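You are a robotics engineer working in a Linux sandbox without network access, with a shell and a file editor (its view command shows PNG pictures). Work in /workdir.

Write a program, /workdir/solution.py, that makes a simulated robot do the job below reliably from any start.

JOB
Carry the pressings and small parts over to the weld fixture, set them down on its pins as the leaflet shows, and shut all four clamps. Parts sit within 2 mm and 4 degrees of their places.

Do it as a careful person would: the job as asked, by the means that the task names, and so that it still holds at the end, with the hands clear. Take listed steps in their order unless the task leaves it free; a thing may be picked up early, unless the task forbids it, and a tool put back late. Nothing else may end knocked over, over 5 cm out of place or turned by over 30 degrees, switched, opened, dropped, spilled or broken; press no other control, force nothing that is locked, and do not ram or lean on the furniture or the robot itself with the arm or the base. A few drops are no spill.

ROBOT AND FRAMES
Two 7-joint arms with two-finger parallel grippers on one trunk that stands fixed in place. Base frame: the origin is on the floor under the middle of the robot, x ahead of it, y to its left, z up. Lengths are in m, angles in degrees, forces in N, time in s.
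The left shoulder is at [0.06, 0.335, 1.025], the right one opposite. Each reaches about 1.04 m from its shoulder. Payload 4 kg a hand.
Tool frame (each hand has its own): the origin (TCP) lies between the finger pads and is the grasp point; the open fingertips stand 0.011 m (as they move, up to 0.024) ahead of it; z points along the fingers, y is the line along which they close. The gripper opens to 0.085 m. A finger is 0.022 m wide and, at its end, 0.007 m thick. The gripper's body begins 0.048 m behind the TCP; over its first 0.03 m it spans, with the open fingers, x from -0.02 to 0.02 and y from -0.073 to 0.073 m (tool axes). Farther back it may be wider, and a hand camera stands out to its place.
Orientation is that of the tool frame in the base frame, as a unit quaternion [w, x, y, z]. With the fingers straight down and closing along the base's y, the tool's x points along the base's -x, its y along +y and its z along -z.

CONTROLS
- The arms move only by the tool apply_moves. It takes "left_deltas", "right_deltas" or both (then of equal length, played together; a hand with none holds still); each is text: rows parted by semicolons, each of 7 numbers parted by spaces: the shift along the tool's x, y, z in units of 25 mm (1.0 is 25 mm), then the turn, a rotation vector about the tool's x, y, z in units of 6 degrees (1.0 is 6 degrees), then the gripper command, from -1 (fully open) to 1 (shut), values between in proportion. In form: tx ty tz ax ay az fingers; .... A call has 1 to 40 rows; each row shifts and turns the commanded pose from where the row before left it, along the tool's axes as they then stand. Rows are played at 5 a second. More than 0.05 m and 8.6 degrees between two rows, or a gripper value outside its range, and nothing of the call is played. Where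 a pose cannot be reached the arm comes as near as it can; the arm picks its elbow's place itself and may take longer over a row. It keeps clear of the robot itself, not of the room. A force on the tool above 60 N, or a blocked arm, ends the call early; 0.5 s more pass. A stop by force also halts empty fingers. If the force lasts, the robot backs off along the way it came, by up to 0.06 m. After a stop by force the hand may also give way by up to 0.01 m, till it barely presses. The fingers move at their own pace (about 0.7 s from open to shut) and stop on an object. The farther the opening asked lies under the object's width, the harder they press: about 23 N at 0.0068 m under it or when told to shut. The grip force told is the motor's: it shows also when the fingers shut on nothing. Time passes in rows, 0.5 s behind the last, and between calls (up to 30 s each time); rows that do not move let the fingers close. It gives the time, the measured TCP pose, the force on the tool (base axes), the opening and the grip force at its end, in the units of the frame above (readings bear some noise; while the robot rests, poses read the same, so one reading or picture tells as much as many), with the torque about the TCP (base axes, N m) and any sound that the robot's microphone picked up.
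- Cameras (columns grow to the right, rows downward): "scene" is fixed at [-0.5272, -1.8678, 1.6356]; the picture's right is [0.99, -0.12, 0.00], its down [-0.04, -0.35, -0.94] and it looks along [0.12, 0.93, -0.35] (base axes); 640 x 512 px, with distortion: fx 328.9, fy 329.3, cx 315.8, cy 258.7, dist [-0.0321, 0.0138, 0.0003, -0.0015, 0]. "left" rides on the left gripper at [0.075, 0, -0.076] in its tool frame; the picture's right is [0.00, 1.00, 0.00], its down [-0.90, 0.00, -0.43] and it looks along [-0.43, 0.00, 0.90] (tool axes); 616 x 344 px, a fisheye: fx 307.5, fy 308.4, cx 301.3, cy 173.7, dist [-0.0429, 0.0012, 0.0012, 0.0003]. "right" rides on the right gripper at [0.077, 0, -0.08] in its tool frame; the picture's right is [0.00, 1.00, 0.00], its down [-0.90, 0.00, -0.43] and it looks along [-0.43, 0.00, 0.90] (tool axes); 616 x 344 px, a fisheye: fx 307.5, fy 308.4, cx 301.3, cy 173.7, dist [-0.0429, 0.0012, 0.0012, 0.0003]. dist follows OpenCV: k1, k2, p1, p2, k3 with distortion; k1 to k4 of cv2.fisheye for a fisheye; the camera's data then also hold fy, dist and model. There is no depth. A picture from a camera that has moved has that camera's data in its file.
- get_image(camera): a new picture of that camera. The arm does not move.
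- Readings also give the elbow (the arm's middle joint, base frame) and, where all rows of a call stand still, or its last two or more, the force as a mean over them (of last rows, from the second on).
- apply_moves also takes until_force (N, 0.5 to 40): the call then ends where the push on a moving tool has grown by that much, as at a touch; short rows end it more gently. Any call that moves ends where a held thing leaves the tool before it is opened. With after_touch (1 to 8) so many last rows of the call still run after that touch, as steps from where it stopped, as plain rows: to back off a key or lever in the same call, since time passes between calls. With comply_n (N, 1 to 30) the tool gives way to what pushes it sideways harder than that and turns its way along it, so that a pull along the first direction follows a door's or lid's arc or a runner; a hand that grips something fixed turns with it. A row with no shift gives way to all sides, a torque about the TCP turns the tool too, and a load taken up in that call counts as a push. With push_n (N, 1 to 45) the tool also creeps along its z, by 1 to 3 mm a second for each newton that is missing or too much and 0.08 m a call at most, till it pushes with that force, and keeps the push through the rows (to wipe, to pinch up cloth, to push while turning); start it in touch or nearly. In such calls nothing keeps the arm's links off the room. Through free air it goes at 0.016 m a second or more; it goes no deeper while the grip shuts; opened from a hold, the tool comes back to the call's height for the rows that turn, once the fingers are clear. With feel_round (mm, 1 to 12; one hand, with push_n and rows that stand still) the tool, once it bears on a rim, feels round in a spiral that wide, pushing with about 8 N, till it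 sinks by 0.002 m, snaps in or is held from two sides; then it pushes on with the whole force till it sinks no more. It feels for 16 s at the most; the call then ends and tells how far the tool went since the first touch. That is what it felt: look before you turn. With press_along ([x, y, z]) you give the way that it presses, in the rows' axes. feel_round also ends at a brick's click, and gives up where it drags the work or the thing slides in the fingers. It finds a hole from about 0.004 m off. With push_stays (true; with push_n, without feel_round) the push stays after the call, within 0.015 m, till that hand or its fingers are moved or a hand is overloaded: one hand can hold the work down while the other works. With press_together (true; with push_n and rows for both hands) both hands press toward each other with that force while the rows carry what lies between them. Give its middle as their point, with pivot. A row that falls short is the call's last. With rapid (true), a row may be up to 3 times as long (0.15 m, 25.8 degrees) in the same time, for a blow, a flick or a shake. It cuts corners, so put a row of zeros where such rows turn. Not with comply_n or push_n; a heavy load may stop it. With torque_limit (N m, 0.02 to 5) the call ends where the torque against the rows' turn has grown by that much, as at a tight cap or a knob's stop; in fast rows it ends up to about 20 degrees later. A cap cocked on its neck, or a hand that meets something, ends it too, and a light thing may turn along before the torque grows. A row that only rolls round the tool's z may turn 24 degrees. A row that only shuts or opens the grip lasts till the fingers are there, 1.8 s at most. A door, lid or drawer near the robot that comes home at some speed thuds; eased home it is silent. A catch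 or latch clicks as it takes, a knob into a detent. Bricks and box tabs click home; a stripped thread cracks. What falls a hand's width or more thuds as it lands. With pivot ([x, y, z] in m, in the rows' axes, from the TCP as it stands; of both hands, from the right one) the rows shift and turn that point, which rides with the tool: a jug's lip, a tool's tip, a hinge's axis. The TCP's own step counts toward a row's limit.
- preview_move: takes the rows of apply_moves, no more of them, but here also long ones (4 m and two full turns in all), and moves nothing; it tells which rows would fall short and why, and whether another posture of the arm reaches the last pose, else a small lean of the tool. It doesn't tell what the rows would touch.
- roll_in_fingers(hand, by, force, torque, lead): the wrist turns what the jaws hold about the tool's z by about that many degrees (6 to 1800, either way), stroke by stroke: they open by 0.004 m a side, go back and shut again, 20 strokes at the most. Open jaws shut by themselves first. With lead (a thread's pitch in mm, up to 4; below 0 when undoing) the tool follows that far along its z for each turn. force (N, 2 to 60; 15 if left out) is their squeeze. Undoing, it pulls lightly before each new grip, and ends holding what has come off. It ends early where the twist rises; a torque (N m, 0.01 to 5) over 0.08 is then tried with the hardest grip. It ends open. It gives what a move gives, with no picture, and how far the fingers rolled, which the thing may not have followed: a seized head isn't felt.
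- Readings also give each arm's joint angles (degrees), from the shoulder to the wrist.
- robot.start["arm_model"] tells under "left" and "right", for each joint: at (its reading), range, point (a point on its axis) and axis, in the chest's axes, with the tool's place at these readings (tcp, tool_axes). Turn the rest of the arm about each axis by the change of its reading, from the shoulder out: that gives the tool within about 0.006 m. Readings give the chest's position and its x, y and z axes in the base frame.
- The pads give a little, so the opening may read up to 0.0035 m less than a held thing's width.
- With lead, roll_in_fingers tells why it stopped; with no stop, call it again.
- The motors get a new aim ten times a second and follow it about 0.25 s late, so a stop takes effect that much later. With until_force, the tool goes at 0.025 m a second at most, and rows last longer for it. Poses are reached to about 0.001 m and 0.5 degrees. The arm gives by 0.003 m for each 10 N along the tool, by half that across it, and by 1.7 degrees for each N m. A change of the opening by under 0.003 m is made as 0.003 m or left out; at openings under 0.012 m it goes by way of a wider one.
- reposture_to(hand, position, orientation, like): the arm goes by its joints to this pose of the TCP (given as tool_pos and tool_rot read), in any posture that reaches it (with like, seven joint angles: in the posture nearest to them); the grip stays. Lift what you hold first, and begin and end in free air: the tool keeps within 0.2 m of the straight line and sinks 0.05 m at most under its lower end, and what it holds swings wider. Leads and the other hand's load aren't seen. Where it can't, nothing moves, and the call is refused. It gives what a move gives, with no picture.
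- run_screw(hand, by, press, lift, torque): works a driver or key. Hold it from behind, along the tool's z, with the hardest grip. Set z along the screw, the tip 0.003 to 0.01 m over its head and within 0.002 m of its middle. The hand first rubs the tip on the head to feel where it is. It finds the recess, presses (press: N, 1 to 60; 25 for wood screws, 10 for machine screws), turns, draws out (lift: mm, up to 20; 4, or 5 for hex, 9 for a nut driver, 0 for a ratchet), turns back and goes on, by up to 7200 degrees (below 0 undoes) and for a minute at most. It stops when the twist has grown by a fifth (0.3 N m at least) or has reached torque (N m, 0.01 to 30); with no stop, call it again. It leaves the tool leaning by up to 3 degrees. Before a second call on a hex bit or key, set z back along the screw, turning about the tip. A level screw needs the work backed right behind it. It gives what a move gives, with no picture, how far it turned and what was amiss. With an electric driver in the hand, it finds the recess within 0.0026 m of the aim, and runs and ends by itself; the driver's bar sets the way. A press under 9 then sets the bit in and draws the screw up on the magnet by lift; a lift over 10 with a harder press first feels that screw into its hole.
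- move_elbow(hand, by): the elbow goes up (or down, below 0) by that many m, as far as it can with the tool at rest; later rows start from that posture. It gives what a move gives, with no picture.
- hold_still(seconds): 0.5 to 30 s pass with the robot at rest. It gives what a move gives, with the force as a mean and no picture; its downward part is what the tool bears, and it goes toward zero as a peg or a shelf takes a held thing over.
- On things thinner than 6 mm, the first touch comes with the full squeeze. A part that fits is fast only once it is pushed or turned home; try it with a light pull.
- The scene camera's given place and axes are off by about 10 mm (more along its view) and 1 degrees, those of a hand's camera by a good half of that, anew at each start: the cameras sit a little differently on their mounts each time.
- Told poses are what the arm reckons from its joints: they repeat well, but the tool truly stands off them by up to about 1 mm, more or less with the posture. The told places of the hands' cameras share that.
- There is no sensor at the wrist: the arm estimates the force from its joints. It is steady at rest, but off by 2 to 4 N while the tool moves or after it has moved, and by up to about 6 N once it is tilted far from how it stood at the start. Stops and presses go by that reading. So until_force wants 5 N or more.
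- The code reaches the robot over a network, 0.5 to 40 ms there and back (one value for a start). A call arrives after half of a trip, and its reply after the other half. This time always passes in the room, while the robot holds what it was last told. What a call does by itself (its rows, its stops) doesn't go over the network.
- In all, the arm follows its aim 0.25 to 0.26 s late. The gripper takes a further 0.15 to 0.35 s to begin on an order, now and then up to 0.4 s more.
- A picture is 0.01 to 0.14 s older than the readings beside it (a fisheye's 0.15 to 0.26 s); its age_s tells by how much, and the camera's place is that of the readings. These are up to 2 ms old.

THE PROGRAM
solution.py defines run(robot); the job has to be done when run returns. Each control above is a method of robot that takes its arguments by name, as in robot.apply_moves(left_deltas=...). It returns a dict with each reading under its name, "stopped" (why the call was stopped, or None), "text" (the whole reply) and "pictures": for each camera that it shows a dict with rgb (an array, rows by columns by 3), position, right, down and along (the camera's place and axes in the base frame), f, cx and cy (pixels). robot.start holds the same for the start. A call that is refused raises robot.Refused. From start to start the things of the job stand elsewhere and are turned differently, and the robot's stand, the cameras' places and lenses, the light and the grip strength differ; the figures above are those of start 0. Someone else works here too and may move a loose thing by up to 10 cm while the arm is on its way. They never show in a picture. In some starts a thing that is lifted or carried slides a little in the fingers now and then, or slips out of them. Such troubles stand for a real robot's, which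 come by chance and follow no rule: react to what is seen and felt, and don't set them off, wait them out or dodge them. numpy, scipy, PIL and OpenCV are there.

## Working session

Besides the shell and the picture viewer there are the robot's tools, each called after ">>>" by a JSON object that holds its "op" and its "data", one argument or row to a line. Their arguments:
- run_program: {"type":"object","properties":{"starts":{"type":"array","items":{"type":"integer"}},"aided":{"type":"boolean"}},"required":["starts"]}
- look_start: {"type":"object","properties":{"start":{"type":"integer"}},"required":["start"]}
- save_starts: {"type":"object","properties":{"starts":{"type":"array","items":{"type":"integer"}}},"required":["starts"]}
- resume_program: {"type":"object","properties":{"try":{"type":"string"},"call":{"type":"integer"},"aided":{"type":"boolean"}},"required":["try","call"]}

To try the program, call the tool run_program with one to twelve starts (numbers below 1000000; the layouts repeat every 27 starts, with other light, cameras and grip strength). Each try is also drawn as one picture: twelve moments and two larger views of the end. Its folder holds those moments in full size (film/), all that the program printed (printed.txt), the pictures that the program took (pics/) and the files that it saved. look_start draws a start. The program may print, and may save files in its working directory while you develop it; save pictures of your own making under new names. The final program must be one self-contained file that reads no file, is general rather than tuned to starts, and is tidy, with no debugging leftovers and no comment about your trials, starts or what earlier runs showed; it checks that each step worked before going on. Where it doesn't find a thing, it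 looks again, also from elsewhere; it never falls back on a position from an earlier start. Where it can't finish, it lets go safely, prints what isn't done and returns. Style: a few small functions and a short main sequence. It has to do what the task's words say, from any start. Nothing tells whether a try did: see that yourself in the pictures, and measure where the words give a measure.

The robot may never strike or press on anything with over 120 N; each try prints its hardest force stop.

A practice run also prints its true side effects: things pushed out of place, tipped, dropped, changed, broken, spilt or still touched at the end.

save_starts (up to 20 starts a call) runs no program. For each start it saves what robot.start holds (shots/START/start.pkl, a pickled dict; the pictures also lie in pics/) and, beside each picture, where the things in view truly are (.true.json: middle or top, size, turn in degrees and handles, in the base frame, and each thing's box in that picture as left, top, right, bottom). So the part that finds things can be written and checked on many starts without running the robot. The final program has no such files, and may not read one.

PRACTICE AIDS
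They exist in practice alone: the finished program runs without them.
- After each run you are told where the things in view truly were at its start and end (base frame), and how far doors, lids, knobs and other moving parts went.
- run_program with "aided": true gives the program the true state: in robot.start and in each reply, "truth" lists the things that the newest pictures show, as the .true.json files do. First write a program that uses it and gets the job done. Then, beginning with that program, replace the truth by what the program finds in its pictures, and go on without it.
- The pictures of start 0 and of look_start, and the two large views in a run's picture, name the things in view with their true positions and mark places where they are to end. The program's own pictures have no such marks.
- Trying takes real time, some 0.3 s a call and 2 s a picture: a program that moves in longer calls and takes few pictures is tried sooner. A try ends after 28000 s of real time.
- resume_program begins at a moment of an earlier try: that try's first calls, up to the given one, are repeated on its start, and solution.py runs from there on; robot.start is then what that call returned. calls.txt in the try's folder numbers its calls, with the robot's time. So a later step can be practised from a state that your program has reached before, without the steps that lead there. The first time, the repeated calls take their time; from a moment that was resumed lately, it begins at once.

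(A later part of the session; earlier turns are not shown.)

```bash
cd /workdir && ls && ls src dev runs | head -100 && wc -l src/*.py && cat src/00* src/10_geometry.py src/20_models.py 2>/dev/null
```

```text
__pycache__
dev
pics
runs
shots
solution.py
src
start0
dev:
ba.py
base.py
brief.sh
cam.py
dbg.py
drops.py
e1.py
e2.py
e3.py
e4.py
e5.py
e6.py
exp_aim.py
exp_drop.py
he0.npy
holds.py
inhand.py
lib.py
mk.sh
mock.py
mont.py
ortho.py
shapefit.py
t1.py
t2.py
t3.py
t4.py
t5.py
t6.py
t7.py
t8.py
t9.py
top.py

runs:
002_start1
004_start0
005_start0
006_start0
007_start0
008_start0
008_start11
008_start3
008_start7
009_start11
010_start2
010_start7
011_start2
011_start7
012_start0
013_start10
013_start11
013_start16
013_start18
013_start24
013_start6
014_start0
014_start10
014_start11
014_start16
014_start18
014_start2
014_start24
014_start3
014_start6
014_start7
mock10
mock18
mock2

src:
10_geometry.py
20_models.py
30_views.py
40_arms.py
50_plans.py
60_bench.py
70_job.py
  167 src/10_geometry.py
  175 src/20_models.py
  207 src/30_views.py
  154 src/40_arms.py
  151 src/50_plans.py
  193 src/60_bench.py
  195 src/70_job.py
 1242 total
from collections import namedtuple
from copy import copy
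from functools import cached_property, lru_cache

import cv2
import numpy as np
from scipy.spatial import ConvexHull, cKDTree
from scipy.spatial.transform import Rotation


# ---------------------------------------------------------------- poses (4 x 4, mm and degrees)

def shift(x=0., y=0., z=0.):
    pose = np.eye(4)
    pose[:3, 3] = x, y, z
    return pose


def turn(x=0., y=0., z=0.):
    pose = np.eye(4)
    pose[:3, :3] = Rotation.from_rotvec([x, y, z], degrees=True).as_matrix()
    return pose


def lean(bearing, tilt):
    """A tool's turn: the fingers tilt out from the vertical toward a bearing, the camera on their outer side."""
    return turn(z=bearing) @ turn(y=-tilt) @ turn(x=180)


def nudge(v):
    """The pose of a shift v[:3] and a rotation vector v[3:]."""
    return shift(*v[:3]) @ turn(*v[3:])


def between(a, b):
    """The nudge that leads from pose a to pose b, in a's axes."""
    d = inv(a) @ b
    return np.r_[d[:3, 3], Rotation.from_matrix(d[:3, :3]).as_rotvec(degrees=True)]


def inv(pose):
    out = np.eye(4)
    out[:3, :3] = pose[:3, :3].T
    out[:3, 3] = -pose[:3, :3].T @ pose[:3, 3]
    return out


def put(pose, points):
    return np.asarray(points, float) @ pose[:3, :3].T + pose[:3, 3]


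def heading(v):
    return np.degrees(np.arctan2(v[1], v[0]))


def wrap(angle, period=360.):
    return (angle + period / 2) % period - period / 2


def tilt_of(pose):
    return np.degrees(np.arccos(np.clip(pose[2, 2], -1, 1)))


# ---------------------------------------------------------------- shapes

class Solid:
    """A convex body, with its faces as half spaces and its edges with their two normals."""

    def __init__(self, points, matched=True):
        self.points, self.matched = np.array(points, float), matched
        hull = ConvexHull(self.points)
        self.triangles, self.planes = hull.simplices, np.unique(hull.equations.round(6), axis=0)
        self.edges = np.array([
            [*self.points[np.delete(hull.simplices[i], k)], hull.equations[i, :3], hull.equations[j, :3]]
            for i in range(len(hull.simplices)) for k, j in enumerate(hull.neighbors[i])
            if i < j and hull.equations[i, :3] @ hull.equations[j, :3] < 0.9999])

    def skin(self):
        """Points all over the surface, about 2 mm apart."""
        for corners in self.points[self.triangles]:
            a, b, c = corners[np.argsort(-np.linalg.norm(np.roll(corners, 1, 0) - np.roll(corners, 2, 0), axis=1))]
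            u, v = np.meshgrid(*(np.linspace(0, 1, int(np.linalg.norm(d - a) / 2) + 2) for d in (b, c)))
            yield (a + u[..., None] * (b - a) + v[..., None] * (c - a))[u + v < 1.001]

    def hides(self, points, eye):
        depth = points @ self.planes[:, :3].T + self.planes[:, 3] + 0.3
        rate = (eye - points) @ self.planes[:, :3].T
        cross = -depth / np.where(np.abs(rate) < 1e-9, 1e-9, rate)
        enter = np.where(rate <= -1e-9, cross, 0).max(1)
        leave = np.where(rate > -1e-9, cross, 1).min(1)
        return np.maximum(enter, 0) < np.minimum(leave, 1)


def box(x, y, z, matched=True):
    """Each side is a range, or a half width about zero."""
    x, y, z = ((-s, s) if np.isscalar(s) else s for s in (x, y, z))
    return Solid([(a, b, c) for a in x for b in y for c in z], matched)


def circle(x, y, z, radius, sides=20):
    a = np.arange(sides) * 2 * np.pi / sides
    return np.c_[x + radius * np.cos(a), y + radius * np.sin(a), np.full(sides, z)]


def post(x, y, levels, sides=20, matched=True):
    """An upright round body through (height, radius) levels."""
    return Solid(np.vstack([circle(x, y, z, r, sides) for z, r in levels]), matched)


def rim(points, up=1.):
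    """The edges of a hole or a mark in a level face."""
    return np.array([[a, b, (0, 0, up), (0, 0, up / 2)] for a, b in zip(points, np.roll(points, 1, 0))])


class Shape:
    def __init__(self, solids, rims=(), spacing=3.):
        self.solids, self.rims, self.spacing = solids, rims, spacing
        edges = np.vstack([s.edges for s in solids if s.matched] + list(rims))
        length = np.linalg.norm(edges[:, 1] - edges[:, 0], axis=1)
        count = np.ceil(length / spacing).astype(int)
        along = np.concatenate([(np.arange(n) + .5) / n for n in count])[:, None]
        edges = np.repeat(edges, count, 0)
        points = edges[:, 0] + along * (edges[:, 1] - edges[:, 0])
        self.points, self.normals = points, edges[:, 2:]
        self.tangents = (edges[:, 1] - edges[:, 0]) / np.repeat(length, count)[:, None]
        self.sharp = (edges[:, 2] * edges[:, 3]).sum(1) < 0.7
        self.corners = np.vstack([s.points for s in solids])
        self.middles = np.array([s.points.mean(0) for s in solids])
        self.radii = np.array([np.linalg.norm(s.points - s.points.mean(0), axis=1).max() for s in solids])

    def moved(self, pose):
        rims = [rim @ pose[:3, :3].T + np.outer((1, 1, 0, 0), pose[:3, 3]) for rim in self.rims]
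        return Shape([Solid(put(pose, solid.points), solid.matched) for solid in self.solids], rims, self.spacing)

    def resting(self, rotation):
        """The pose in which the shape, so turned, stands on the origin."""
        corners = put(rotation, self.corners)
        return shift(*-(corners.min(0) + corners.max(0))[:2] / 2, -corners[:, 2].min()) @ rotation

    def foot(self, pose):
        """The point under the shape's origin, level with its lowest corner."""
        return np.r_[pose[:2, 3], put(pose, self.corners)[:, 2].min()]

    @cached_property
    def skin(self):
        return np.vstack([points for solid in self.solids for points in solid.skin()])

    def hides(self, points, eye):
        hidden = np.zeros(len(points), bool)
        if len(points):
            middle = points.mean(0)
            sight, spread = eye - middle, np.linalg.norm(points - middle, axis=1).max()
            along = np.clip((self.middles - middle) @ sight / (sight @ sight), 0, 1)
            near = np.linalg.norm(self.middles - middle - along[:, None] * sight, axis=1) < self.radii + spread
            for k in np.flatnonzero(near):
                hidden |= self.solids[k].hides(points, eye)
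        return hidden

    def holds(self, points):
        """Which points lie well inside."""
        return np.any([(points @ s.planes[:, :3].T + s.planes[:, 3]).max(1) < -1 for s in self.solids], 0)

    def outline(self, eye):
        """Which edge points an eye sees, at a place in the shape's own frame."""
        facing = np.einsum('ijk,ik->ij', self.normals, eye - self.points) > 0
        index = np.flatnonzero(np.where(self.sharp, facing.any(1), facing[:, 0] != facing[:, 1]))
        return index[~self.hides(self.points[index], eye)]


# ---------------------------------------------------------------- the gripper, the fixture and the parts

BENCH, BENCH_EDGE, RACK_TOP = 740., -235., 24.
PIN_Y, PIN_TIP = 70., 100.
SIDES = (1, -1)
LEVER_OPEN = 95.


def fingertip(opening):
    """How far the fingertips stand ahead of the TCP."""
    return np.sqrt(57 ** 2 - (opening / 2 - 5) ** 2) - 32.3


@lru_cache(None)
def fingers(opening):
    half, tip = opening / 2, fingertip(opening)
    pads = [box(12.5, (s * (half - 1), s * (half + 10)), (tip - 40, tip + 1.5)) for s in SIDES]
    links = [box(21, (s * (half - 8), s * (half + 34)), (-60, tip - 33)) for s in SIDES]
    return pads + links


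OPEN_PADS = Shape([box(11, (s * a, s * b), (fingertip(85) - 37.5, fingertip(85)))
                   for a, b in ((42.5, 43.8), (43.8, 49.5)) for s in SIDES], spacing=1.5)


@lru_cache(None)
def hand_balls(opening):
    """The hand, its camera and the wrist as balls (x, y, z, radius) in the tool frame."""
    half, tip = opening / 2, fingertip(opening)
    finger = [(x, half + 3.5, tip - back, 3.5) for x in (-7.5, 0, 7.5) for back in (3, 9, 15, 22, 29)]
    finger += [(0, half + 8.5, tip - back, 5) for back in (10, 18, 26)]
    link = np.linspace((1.25 * half + 12, tip - 47), (56 + .15 * half, -64 - .52 * half), 4)
    finger += [(x * s, y, z, r) for s in SIDES for x, y, z, r in (
        (5, half + 8, tip - 37, 9), (9, half / 2 + 8, tip - 56, 11), *((5, y, z, 11) for y, z in link))]
    finger += [(0, 20, -68, 21), (0, 34, -88, 21), (-44, 5, -96, 15), (-44, 5, -112, 15), (55, 28, -162, 22)]
    body = [(x, y, z, 14) for x, y, z in circle(0, 0, -113, 25, 10)] + [(80, 0, -100, 24), (52, 0, -114, 14), (55, 0, -162, 22)]
    body += [(0, 0, z, r) for z, r in ((-88, 23), (-138, 40), (-180, 46), (-220, 48), (-260, 50), (-305, 55))]
    return np.array(body + [(x, s * y, z, r) for x, y, z, r in finger for s in SIDES])


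def hinge(x, y, z, facing):
    """A clamp's frame: its lever turns about y, and x points in over the work."""
    return shift(x, y, z) @ turn(z=facing)


CLAMPS = {'left front': hinge(-79, 108, 60, 0), 'right front': hinge(-79, -108, 60, 0),
          'left end': hinge(0, 168, 88, -90), 'right end': hinge(0, -168, 88, 90)}
LEVER = Shape([post(0, 0, [(32.3, 6.5), (37, 8.4), (80, 8.4), (85.3, 5.5)]), box(6, 4, (0, 36), False),
               box((-6, 60), 5, 7, False), box((46, 62), 8, (-19, 16), False)], spacing=2)


def lever_pose(clamp, angle):
    return CLAMPS[clamp] @ turn(y=-angle)


def fixture_solids():
    solids = [box((-101, 91), 189, (0, 16))]
    for s in SIDES:
        solids += [box(45.7, (s * 100, s * 124), (16, 32.5)), box(14.7, (s * 154, s * 182.5), (16, 66)),
                   box((-93, -65.5), (s * 93.3, s * 122.8), (16, 38)),
                   post(0, s * PIN_Y, [(16, 15.9), (22, 15.9)]), post(0, s * PIN_Y, [(22, 10.9), (40.5, 10.9)]),
                   post(0, s * PIN_Y, [(40.5, 4.5), (84, 4.5), (PIN_TIP, 1.3)])]
        solids += [box((t * 21, t * 45), (s * 101.2, s * 122.9), (32.5, 40.5)) for t in SIDES]
        solids += [post(x, s * 172, [(16, 5.3), (20, 5.3)], 12) for x in (-85, 75)]
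        for x, y in ((-61.6, s * 35), (69.4, s * 122)):
            solids += [post(x, y, [(16, 10.8), (19, 10.8)]), post(x, y, [(19, 8.9), (74, 8.9), (88, 4.6)])]
    return solids + [Solid(put(pose, box(13, 12, (-22, 9)).points), False) for pose in CLAMPS.values()]


def walls(foot, head, thickness, length):
    """A pair of sloping walls along y, each from an outer (x, z) at its foot to one at its head."""
    return [Solid([(s * (x - d), y, z) for x, z in (foot, head) for d in (0, thickness) for y in (length, -length)])
            for s in SIDES]


def pin_holes(z, radius, up=1.):
    return [rim(circle(0, s * PIN_Y, z, radius), up) for s in SIDES]


FIXTURE = Shape(fixture_solids(), spacing=4)
FLOOR = Shape(
    [Solid([(5 + s * x, t * y, z) for x, y in ((55, 132), (52.7, 137.7), (47, 140))
            for s in SIDES for t in SIDES for z in (0, 2)]), box((60.3, 62.3), 106, (2, 26))],
    pin_holes(2, 4.7) + [rim(circle(0, 0, 2, 8.7)), rim(np.array([(43, 18, 2), (43, -18, 2), (54.6, -18, 2), (54.6, 18, 2)]))])
CHANNEL = Shape([box(12.8, 95, (0, 1.5))] + walls((14.3, 0), (15.6, 16), 1.5, 95), pin_holes(1.5, 4.9) + pin_holes(0, 4.9, -1), 2.5)
TUBE = Shape([post(0, 0, [(0, 8.65), (26, 8.65)])], [rim(circle(0, 0, 26, 5.5)), rim(circle(0, 0, 0, 5.5), -1)], 1.5)
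CROSS = Shape(
    [Solid([(s * x, t * 130, z) for x, z in ((23.8, 2), (18.6, 30)) for s in SIDES for t in SIDES]), box(40, 130, (0, 2))],
    pin_holes(30, 4.8) + [rim(circle(0, s * 25, 30, 7.8)) for s in SIDES])
BRACKET = Shape([box(21.5, 20, (20, 22))] + walls((25.3, 0), (21.5, 20), 2, 20),
                [rim(circle(0, 0, 22, 5)), rim(circle(0, 0, 20, 5), -1)], 1.5)
NUT = Shape([post(0, 0, [(0, 12.6), (3, 12.6)]), post(0, 0, [(3, 10.7), (13, 10.7)], 6)],
            [rim(circle(0, 0, 13, 5.4, 6)), rim(circle(0, 0, 0, 5.4), -1)], 1.5)
RACKS = Shape([part for y, half in ((390, 54), (-385, 45)) for part in (
    box(110, (y - 15, y + 15), (0, 7)), *(box((s * 85, s * 105), (y - half, y + half), (0, RACK_TOP)) for s in SIDES))])


# ---------------------------------------------------------------- how the parts lie and how they are held

# pose: the tool's in the part's frame. width, wide: the opening on the part, and to get round it.
Hold = namedtuple('Hold', 'cost pose width wide')
# period: the turn after which a part looks the same. A part that has tumbled is taken with one of the holds
# in turns and set down as righted shows, which is a step nearer to upright.
Lie = namedtuple('Lie', 'shape period holds turns righted', defaults=((), None))
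# roll: how far a part may lean as it goes down the pins. rests: where it may lie. The first lie is the upright one.
Kind = namedtuple('Kind', 'name seats roll warm rests lies')


def pinches(width, wide, low, top, bearings, at=(0, 0), cost=0., best=20, steepest=64):
    """Holds from the height low up to top, the fingers tilted toward a bearing, their patch of contact centred."""
    holds, depth = [], (top - low) / 2
    for tilt in (tilt for tilt in (0, 10, 20, 28, 36, 44, 50, 57, 64) if tilt <= steepest):
        t = np.radians(max(tilt, 1))
        middle = (min(depth / np.tan(t), 22 / np.cos(t) - depth * np.tan(t)) - depth * np.tan(t)) / 2
        holds += [Hold(cost + abs(tilt - best) / (4 + .3 * best),
                       shift(*at, low) @ turn(z=bearing) @ shift(x=-middle) @ lean(0, tilt) @ shift(11, 0, -fingertip(width)),
                       width, wide) for bearing in bearings]
    return holds


def turning_pinches(righted, width, wide, lows, tilts):
    """Holds that close along x, with the fingertips' lowest corner at the heights lows before and after a turn."""
    holds = []
    for tilt in tilts:
        corners = put(lean(90, tilt), [(s * 11, 0, fingertip(width)) for s in SIDES])
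        z = lows[0] - corners[:, 2].min()
        y = (lows[1] - put(righted, corners + (0, 0, z))[:, 2].min()) / righted[2, 1]
        holds += [Hold(abs(tilt - np.median(tilts)) / 10, shift(0, y, z) @ lean(90, tilt) @ turn(z=flip), width, wide)
                  for flip in (0, 180)]
    return holds


def tumbled(shape, rotation, period, holds, back, turning=None, above=0.):
    """The lie of a part after a rotation. back is the rotation that rights it, with these holds or with turning ones."""
    shape = shape.moved(shape.resting(rotation))
    righted = shift(z=above) @ shape.resting(back)
    return Lie(shape, period, holds, turning_pinches(righted, *turning) if turning else holds, righted)


def on_pins(z):
    return [shift(0, s * PIN_Y, z) for s in SIDES]


ALONG_Y, QUARTER = (90, -90), (30, 38, 45, 52, 60)
ON_BENCH = [shift()]
ON_RACK = [shift(z=RACK_TOP), shift(z=14) @ turn(x=10), shift(z=14) @ turn(x=-10), shift(),
           shift(z=13) @ turn(y=14), shift(z=13) @ turn(y=-14)]
KINDS = [
    Kind('floor pressing', [shift(z=42)], 10, False, ON_RACK, [
        Lie(FLOOR, 360, pinches(2, 24, 4.5, 26, ALONG_Y, (61.3, 0), steepest=50))]),
    Kind('channel', [shift(z=44)], 10, False, ON_BENCH, [
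        Lie(CHANNEL, 180, pinches(31, 46, 4, 16, [90], steepest=50)),
        tumbled(CHANNEL, turn(y=85.4), 360, pinches(16, 30, 17, 31, ALONG_Y, steepest=36), turn(y=-38)),
        tumbled(CHANNEL, turn(y=180), 180, pinches(30, 42, 7, 16, [90], steepest=28), turn(y=-62), above=12)]),
    Kind('crush tube', on_pins(45.5), 0, True, ON_BENCH, [
        Lie(TUBE, 15, pinches(17.3, 31, 14, 26, [0])),
        tumbled(TUBE, turn(x=90), 180, pinches(17.3, 29, 3, 14, [90]) + pinches(26, 38, 3, 17, [0]),
                turn(x=-90), (17.3, 29, (2.5, 4), QUARTER))]),
    Kind('cross member', [shift(z=44)], 7, False, ON_RACK, [
        Lie(CROSS, 180, pinches(44, 60, 12, 17, [90], best=0, steepest=50))]),
    Kind('seat bracket', on_pins(54), 0, False, ON_BENCH, [
        Lie(BRACKET, 180, pinches(48, 64, 7, 16, [90]) + pinches(40, 55, 14, 22, [0], cost=2)),
        tumbled(BRACKET, turn(x=180), 180, pinches(50, 64, 12, 32, [90]) + pinches(2, 20, 11, 22, ALONG_Y, (23.4, 0), 2),
                turn(x=-90), (50, 64, (6, 9), QUARTER)),
        tumbled(BRACKET, turn(x=90), 360, pinches(49, 64, 24, 40, ALONG_Y) + pinches(2, 18, 28, 40, (0, 180), (0, -10), 2),
                turn(x=-90), (48, 64, (9, 5), QUARTER)),
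        tumbled(BRACKET, turn(x=100.7) @ turn(z=90), 360, pinches(40, 55, 28, 44, ALONG_Y, (0, -10)),
                turn(x=-90), (40, 55, (10, 12), QUARTER))]),
    Kind('weld nut', on_pins(76), 0, True, ON_BENCH, [
        Lie(NUT, 60, pinches(19, 34, 4.5, 13, [0]) + pinches(21, 34, 4.5, 13, (15, 30, 45), cost=4)),
        tumbled(NUT, turn(x=180), 15, pinches(25, 37, 5, 18, [0]), turn(x=-73), (25, 37, (2.5, 2.5), (22, 30, 37, 44, 51))),
        tumbled(NUT, turn(x=109), 360, pinches(25, 37, 5, 20, ALONG_Y, (0, 5)) + pinches(14, 28, 7, 22, (0, 180), cost=2),
                turn(x=-72), (25, 37, (2.5, 2.5), (12, 20, 28, 36)), above=3)])]
```

```bash
cd /workdir && cat src/30_views.py src/40_arms.py
```

```text
# ---------------------------------------------------------------- pictures and edge fitting

class View:
    """A hand camera's picture. mount is that camera's own, shared correction."""

    def __init__(self, picture, mount, tool, opening):
        self.rgb = picture['rgb']
        self.smooth = cv2.GaussianBlur(self.rgb.astype(np.float32), (0, 0), 0.6)
        self.focal = np.array([picture['f'], picture['fy']])
        self.centre = np.array([picture['cx'], picture['cy']])
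        self.dist = np.array(picture['dist'])
        axes = np.array([picture['right'], picture['down'], picture['along']]).T
        self.told = shift(*np.array(picture['position']) * 1000)
        self.told[:3, :3] = Rotation.from_matrix(axes).as_matrix()
        self.mount, self.tool, self.opening = mount, tool, opening
        self.clear = self.mask_of_fingers()

    @property
    def pose(self):
        return self.told @ nudge(self.mount)

    def pixels(self, local):
        off = np.hypot(local[..., 0], local[..., 1]) + 1e-9
        angle = np.arctan2(off, local[..., 2])
        bent = angle * np.polyval(np.r_[self.dist[::-1], 1], angle ** 2)
        return self.centre + self.focal * local[..., :2] * (bent / off)[..., None]

    def project(self, points):
        return self.pixels(put(inv(self.pose), points))

    def mask_of_fingers(self):
        mask = np.zeros(self.rgb.shape[:2], np.uint8)
        cv2.circle(mask, tuple(self.centre.astype(int)), 295, 1, -1)
        mask[:3] = mask[-3:] = 0
        for solid in fingers(round(self.opening)):
            cv2.fillConvexPoly(mask, cv2.convexHull(self.project(put(self.tool, solid.points)).round().astype(np.int32)), 0)
        return mask

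    def of_hand(self):
        """The same view in the tool's frame, with the fingers in it."""
        view = copy(self)
        view.told, view.clear = inv(self.tool) @ self.told, np.ones_like(self.clear)
        return view

    def shows(self, points, covers=()):
        """Which points lie in the picture, behind neither the fingers nor one of the covers (shape, pose)."""
        index = np.flatnonzero(self.sample(self.project(points)[None], self.clear)[0] if len(points) else [])
        for shape, pose in covers:
            index = index[~shape.hides(put(inv(pose), points[index]), put(inv(pose), self.pose[:3, 3]))]
        return index

    def sample(self, pixels, image=None):
        pixels = pixels.astype(np.float32)
        return cv2.remap(self.smooth if image is None else image, pixels[..., 0], pixels[..., 1],
                         cv2.INTER_LINEAR, borderMode=cv2.BORDER_REPLICATE)


def match_edges(view, shape, pose, reach, covers=()):
    """For each edge point in sight, the colour step across it within reach pixels.

    Gives the points' indices, their normals and matches in the picture, and the matches' weights.
    """
    index = shape.outline(put(inv(pose), view.pose[:3, 3]))
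    index = index[view.shows(put(pose, shape.points[index]), covers)]
    points = shape.points[index]
    if len(points) == 0:
        return index, np.zeros((0, 2)), np.zeros((0, 2)), np.zeros(0)
    pixels = view.project(put(pose, points))
    along = view.project(put(pose, points + .1 * shape.tangents[index])) - pixels
    along /= np.linalg.norm(along, axis=1, keepdims=True) + 1e-12
    across = along[:, ::-1] * (1, -1)
    steps = np.arange(-reach - 1, reach + 1.1, .5)
    line = pixels[:, None] + steps[:, None] * across[:, None]
    profile = sum(view.sample(line + side * along[:, None]) for side in (-1.5, 0, 1.5)) / 3
    slope = np.linalg.norm(profile[:, 2:] - profile[:, :-2], axis=2)
    slope *= np.sqrt(40 / (profile.mean((1, 2))[:, None] + 10))
    before, here, after = slope[:, :-2], slope[:, 1:-1], slope[:, 2:]
    merit = np.sqrt(here) * ((here >= before) & (here > after)) * np.exp(-(steps[2:-2] / reach) ** 2)
    best = np.arange(len(points)), merit.argmax(1)
    bend = np.minimum(before[best] - 2 * here[best] + after[best], -1e-6)
    offset = steps[2:-2][best[1]] + np.clip((before[best] - after[best]) / bend / 4, -.25, .25)
    weight = np.clip((here[best] - 3) / 8, 0, 1) * (merit[best] > 0)
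    return index, across, pixels + offset[:, None] * across, weight


def agreement(tangents, found):
    """The share of edge points found, for the level direction of edges that fares worst."""
    weighted, total = (tangents.T * found) @ tangents, tangents.T @ tangents
    shares = np.linalg.eigvals(np.linalg.solve(total + 15 * np.eye(2), weighted + 15 * found.mean() * np.eye(2)))
    return float(shares.real.min())


def fit(shape, pose, views, slack, covers=(), reaches=(6, 4, 3, 2, 2), about=None, mount_slack=(0,) * 6):
    """Moves a shape onto its edges in the views. slack is how far it may go, as a nudge of the frame about.

    With mount_slack the camera's mount is solved too. Gives the pose and its agreement, nan if it is out of sight.
    """
    mount, about = views[0].mount, pose if about is None else about
    slack, rest = np.r_[slack, mount_slack], inv(about) @ pose
    free, state = np.flatnonzero(slack), np.r_[np.zeros(6), mount]

    def misses(s):
        seen = [put(inv(v.told @ nudge(v.mount + s[6:] - mount)) @ about @ nudge(s[:6]) @ rest, shape.points[m[0]])
                for v, m in zip(views, matches)]
        return np.concatenate([((v.pixels(p) - m[2]) * m[1]).sum(1) for v, p, m in zip(views, seen, matches)])

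    for reach in reaches:
        matches = [match_edges(v, shape, about @ nudge(state[:6]) @ rest, reach, covers) for v in views]
        index, strength = (np.concatenate([m[k] for m in matches]) for k in (0, 3))
        if len(index) < 20:
            return pose, np.nan
        miss = misses(state)
        slopes = np.array([misses(state + .01 * np.eye(12)[k]) - miss for k in free]).T / .01
        step = np.zeros(len(free))
        for _ in range(6):
            weight = strength / (1 + ((miss + slopes @ step) / (.25 * reach)) ** 2)
            normal = slopes.T @ (slopes * weight[:, None]) + np.diag(slack[free] ** -2.)
            step = -np.linalg.solve(normal, slopes.T @ (weight * miss) + state[free] / slack[free] ** 2)
        state[free] += step
        mount[:] = state[6:]
    pose = about @ nudge(state[:6]) @ rest
    return pose, agreement(shape.tangents[index] @ pose[:2, :3].T, strength * (np.abs(misses(state)) < 1.))


def warmth(rgb):
    """Near 1 for red, orange, copper and gold, 0 for grey under any tint."""
    return np.clip(((rgb[..., 0] - rgb[..., 2]) / (rgb[..., 0] + 15.) - .25) * 3, 0, 1)


def warm_patches(flat):
    return cv2.GaussianBlur(warmth(flat), (0, 0), 1.5)


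def edge_directions(flat):
    """A complex number for each cell: its size is the edge's clarity, its angle twice the edge's normal."""
    flat = np.log(flat + 20)
    d = cv2.Sobel(flat, -1, 0, 1) + 1j * cv2.Sobel(flat, -1, 1, 0)
    doubled = (d * d).sum(2)
    d = cv2.GaussianBlur(np.dstack([doubled.real, doubled.imag, (np.abs(d) ** 2).sum(2)]), (0, 0), .7)
    return (d[..., 0] + 1j * d[..., 1]) / (d[..., 2] + .25)


class Ground:
    """A feature of the views, mapped onto level planes about a frame, for a search within a rectangle."""

    def __init__(self, views, feature, frame, half, cell, border):
        self.views, self.feature, self.frame, self.cell, self.fields = views, feature, frame, cell, {}
        self.border = b = int(border / cell)
        self.cells = np.stack(np.meshgrid(*(np.arange(-h - b * cell, h + b * cell + 1, cell) for h in half), indexing='ij'), -1)
        self.grid = self.cells[b:-b, b:-b]

    def field(self, z):
        if z not in self.fields:
            points = put(self.frame, np.dstack([self.cells, np.full(self.cells.shape[:2], z)]))
            total, count = np.zeros(points.shape[:2], np.complex64), np.full(points.shape[:2], .05, np.float32)
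            for view in self.views:
                seen = np.nonzero(view.sample(view.project(points[::8, ::8]), view.clear))
                if len(seen[0]):
                    part = tuple(slice(max(0, 8 * k.min() - 8), 8 * k.max() + 8) for k in seen)
                    pixels, sight = view.project(points[part]), view.pose[:3, 3] - points[part]
                    near = (300 * sight[..., 2] / (sight ** 2).sum(2)) ** 2 * view.sample(pixels, view.clear)
                    total[part] += near * self.feature(view.sample(pixels))
                    count[part] += near
            self.fields[z] = total / count
        return self.fields[z]

    def scores(self, points, marks):
        total, (rows, columns) = np.zeros(self.grid.shape[:2], np.complex64), self.grid.shape[:2]
        for (x, y, z), mark in zip(points, marks):
            i, j = self.border + round(x / self.cell), self.border + round(y / self.cell)
            total += self.field(round(z / 2 / self.cell) * 2 * self.cell)[i:i + rows, j:j + columns] * np.complex64(mark)
        return total.real / len(points)

    def search(self, template, yaws, count, apart):
        """The best (score, level pose) of a template, which gives its points and their marks for a turn."""
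        best, best_yaw = np.full(self.grid.shape[:2], -1.), np.zeros(self.grid.shape[:2])
        for yaw in yaws:
            score = self.scores(*template(turn(z=yaw)))
            best_yaw[score > best], best = yaw, np.maximum(score, best)
        found = []
        for _ in range(count):
            at = np.unravel_index(best.argmax(), best.shape)
            found.append((best[at], self.frame @ shift(*self.grid[at]) @ turn(z=best_yaw[at])))
            best[np.linalg.norm(self.grid - self.grid[at], axis=2) < apart] = -1
        return found


def edge_template(shape, lie):
    index = shape.outline(put(inv(lie), (0, 0, 5000)))
    index = index[np.abs(shape.tangents[index] @ lie[2, :3]) < .5]
    flat = shape.tangents[index] @ lie[:2, :3].T
    rarity = np.cumsum((flat @ np.linalg.inv(flat.T @ flat) * flat).sum(1) ** .7)
    index = index[np.searchsorted(rarity, np.linspace(0, rarity[-1], 90))]

    def template(spin):
        x, y = (spin @ lie)[:2, :3] @ shape.tangents[index].T
        return put(spin @ lie, shape.points[index]), -(x - 1j * y) ** 2
    return template


def paint_template(spin):
    """The fixture's red handles and orange blocks."""
    handles = [put(lever_pose(clamp, LEVER_OPEN), (0, 0, r)) for clamp in CLAMPS for r in (42, 55, 68, 80)]
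    blocks = [(x, s * y, z) for s in SIDES for x, y, z in ((-10, 112, 32), (10, 112, 32), (0, 168, 45), (-79, 108, 30))]
    return put(spin, handles + blocks), np.ones(len(handles + blocks))


# ---------------------------------------------------------------- the arms

WRIST, FOLDED, STRETCHED = 309.5, 275., 729.
CAMERA = shift(76, 0, -78) @ turn(y=-25.5)


def strides(a, b, step):
    """How many rows of a length it takes from one pose to another."""
    d = between(a, b)
    return max(np.linalg.norm(d[:3]) / step, np.linalg.norm(d[3:]) / 6)


def path_through(poses, step):
    """The poses on straight lines from the first through the others, without the first."""
    legs = [(a, between(a, b), int(np.ceil(strides(a, b, step) - 1e-3))) for a, b in zip(poses, poses[1:])]
    return [a @ nudge(d * (k + 1) / count) for a, d, count in legs for k in range(count)] or poses[-1:]


class Arm:
    def __init__(self, robot, name, readings):
        self.robot, self.name, self.readings = robot, name, readings
        self.side = 1 if name == 'left' else -1
        self.shoulder = np.array([60., 335. * self.side, 1025.])
        self.mount, self.parked = np.zeros(6), False
        self.aim, self.asked = self.tool, 85.

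    def read(self, what):
        return np.array(self.readings[f'{self.name}_{what}'])

    @property
    def tool(self):
        pose = shift(*self.read('tool_pos') * 1000)
        pose[:3, :3] = Rotation.from_quat(np.roll(self.read('tool_rot'), -1)).as_matrix()
        return pose

    @property
    def opening(self):
        return float(self.read('width')) * 1000

    def holds(self, width):
        return abs(self.opening - width) < min(6, width / 2)

    def stretch(self, pose):
        return np.linalg.norm(put(pose, (0, 0, -WRIST)) - self.shoulder)

    def reaches(self, pose, margin=0.):
        return FOLDED + margin < self.stretch(pose) < STRETCHED - margin

    def twist(self, pose):
        """How far the hand is turned from pointing straight away from the shoulder."""
        return wrap(heading(pose[:3, 1]) + 90 - heading(put(pose, (0, 0, -WRIST)) - self.shoulder))

    def strain(self, pose):
        """A cost that grows toward the limits of the arm's joints."""
        twist = abs(self.twist(pose))
        return (twist / 60) ** 2 + max(0, self.stretch(pose) - 680) / 20 if twist < 125 else np.inf

    def rows(self, poses):
        steps = [between(a, b) / (25, 25, 25, 6, 6, 6) for a, b in zip([self.aim] + poses, poses)]
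        text = '; '.join(' '.join(f'{v:.5f}' for v in (*s, 1 - self.asked / 42.5)) for s in steps)
        return {f'{self.name}_deltas': text}

    def play(self, poses, **options):
        """Moves through the poses, a row each. True if the hand came to the last."""
        for batch in (poses[k:k + 40] for k in range(0, len(poses), 40)):
            reply = self.robot.apply_moves(**self.rows(batch), **options)
            self.readings.update(reply)
            if reply['stopped'] or any('out of reach' in name for name in reply) or strides(batch[-1], self.tool, 15) > 1:
                self.aim = self.tool
                return False
            self.aim = batch[-1]
        return True

    def go(self, *goals, step=30., **options):
        """Moves through the goals on straight lines."""
        return self.play(path_through([self.aim, *goals], step), **options)

    def feel(self, *goals, force=10):
        """Moves slowly, and stops at a touch."""
        return self.go(*goals, step=5., until_force=force)

    def climb(self, way):
        """Follows what is left of a way that leads upward."""
        return self.go(*(pose for pose in way if pose[2, 3] > self.tool[2, 3] + 3))

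    def sweep(self, goal):
        """A long move in free air: the wrist goes straight as seen from above, and the hand turns by way of the front."""
        ends = self.aim, goal
        wrists = [put(pose, (0, 0, -WRIST)) - self.shoulder for pose in ends]
        turns = [heading(wrist) + self.twist(pose) for wrist, pose in zip(wrists, ends)]
        leans = [turn(z=-angle) @ shift(*-pose[:3, 3]) @ pose for angle, pose in zip(turns, ends)]
        poses = []
        for s in np.linspace(0, 1, 200):
            hand = turn(z=turns[0] + s * (turns[1] - turns[0])) @ leans[0] @ nudge(s * between(*leans)) @ shift(z=WRIST)
            wrist, margin = wrists[0] + s * (wrists[1] - wrists[0]), np.sin(np.pi * s)
            wrist[2] = ends[0][2, 3] + s * (ends[1] - ends[0])[2, 3] - hand[2, 3] - self.shoulder[2]
            far = np.clip(np.linalg.norm(wrist), FOLDED + 60 * margin, STRETCHED - 15 * margin)
            wrist[:2] *= np.sqrt(max(0, far ** 2 - wrist[2] ** 2)) / np.hypot(*wrist[:2])
            poses.append(shift(*self.shoulder + wrist) @ hand)
        count = 1 + np.floor(199 * max(strides(a, b, 30) for a, b in zip(poses, poses[1:])))
        rows = [poses[round(k)] for k in np.linspace(0, 199, int(count) + 1)[1:-1]] + [goal]
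        return self.play(rows) or not self.readings['stopped'] and self.detour(goal)

    def detour(self, goal):
        """Comes to a pose by the joints, high enough for the dip that this takes."""
        self.go(shift(z=60) @ self.aim)
        return any(self.reposture(shift(z=z) @ goal) for z in (60, 30, 0)) and self.go(goal)

    def reposture(self, pose):
        """Goes to a pose by the joints, into the arm's plain posture or else into any."""
        plain = [-heading(pose[:3, 3] - self.shoulder), 20, 0, 90, 0, 50, 0]
        for like in ({'like': plain}, {}):
            try:
                self.readings.update(self.robot.reposture_to(
                    hand=self.name, position=list(pose[:3, 3] / 1000),
                    orientation=list(np.roll(Rotation.from_matrix(pose[:3, :3]).as_quat(), 1)), **like))
            except self.robot.Refused:
                continue
            self.aim = self.tool
            return not self.readings['stopped']
        return False

    def is_wound_up(self):
        angles = self.read('joint angles')
        return angles[1] < -30 or (np.abs(angles[[0, 2, 4]]) > (110, 140, 140)).any()

    def grip(self, opening):
        self.asked = opening
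        self.go(self.aim)

    def park(self):
        """Draws the hand back beside the robot."""
        home = shift(280, 540 * self.side, 1060) @ lean(42 * self.side, 20)
        if self.tool[2, 3] < 1000:
            self.sweep(home)
        self.parked = self.reposture(home)

    def viewpoint(self, target, distance, swing=0., roll=0., least_tilt=25):
        """The nearest and most upright tool pose in reach from which the camera faces a target, or None."""
        for far in (distance, distance + 60, distance + 150):
            for tilt in range(least_tilt, 71, 5):
                pose = lean(heading(target - self.shoulder) + swing, tilt) @ turn(z=roll)
                pose[:3, 3] = target - put(pose @ CAMERA, (0, 0, far))
                if self.reaches(pose, 20) and pose[2, 3] > BENCH + 185:
                    return pose
        return None

    def look(self):
        self.readings.update(self.robot.hold_still(seconds=.5))
        self.aim = self.tool
        picture = self.robot.get_image(camera=self.name)['pictures'][self.name]
        return View(picture, self.mount, self.tool, self.opening)
```

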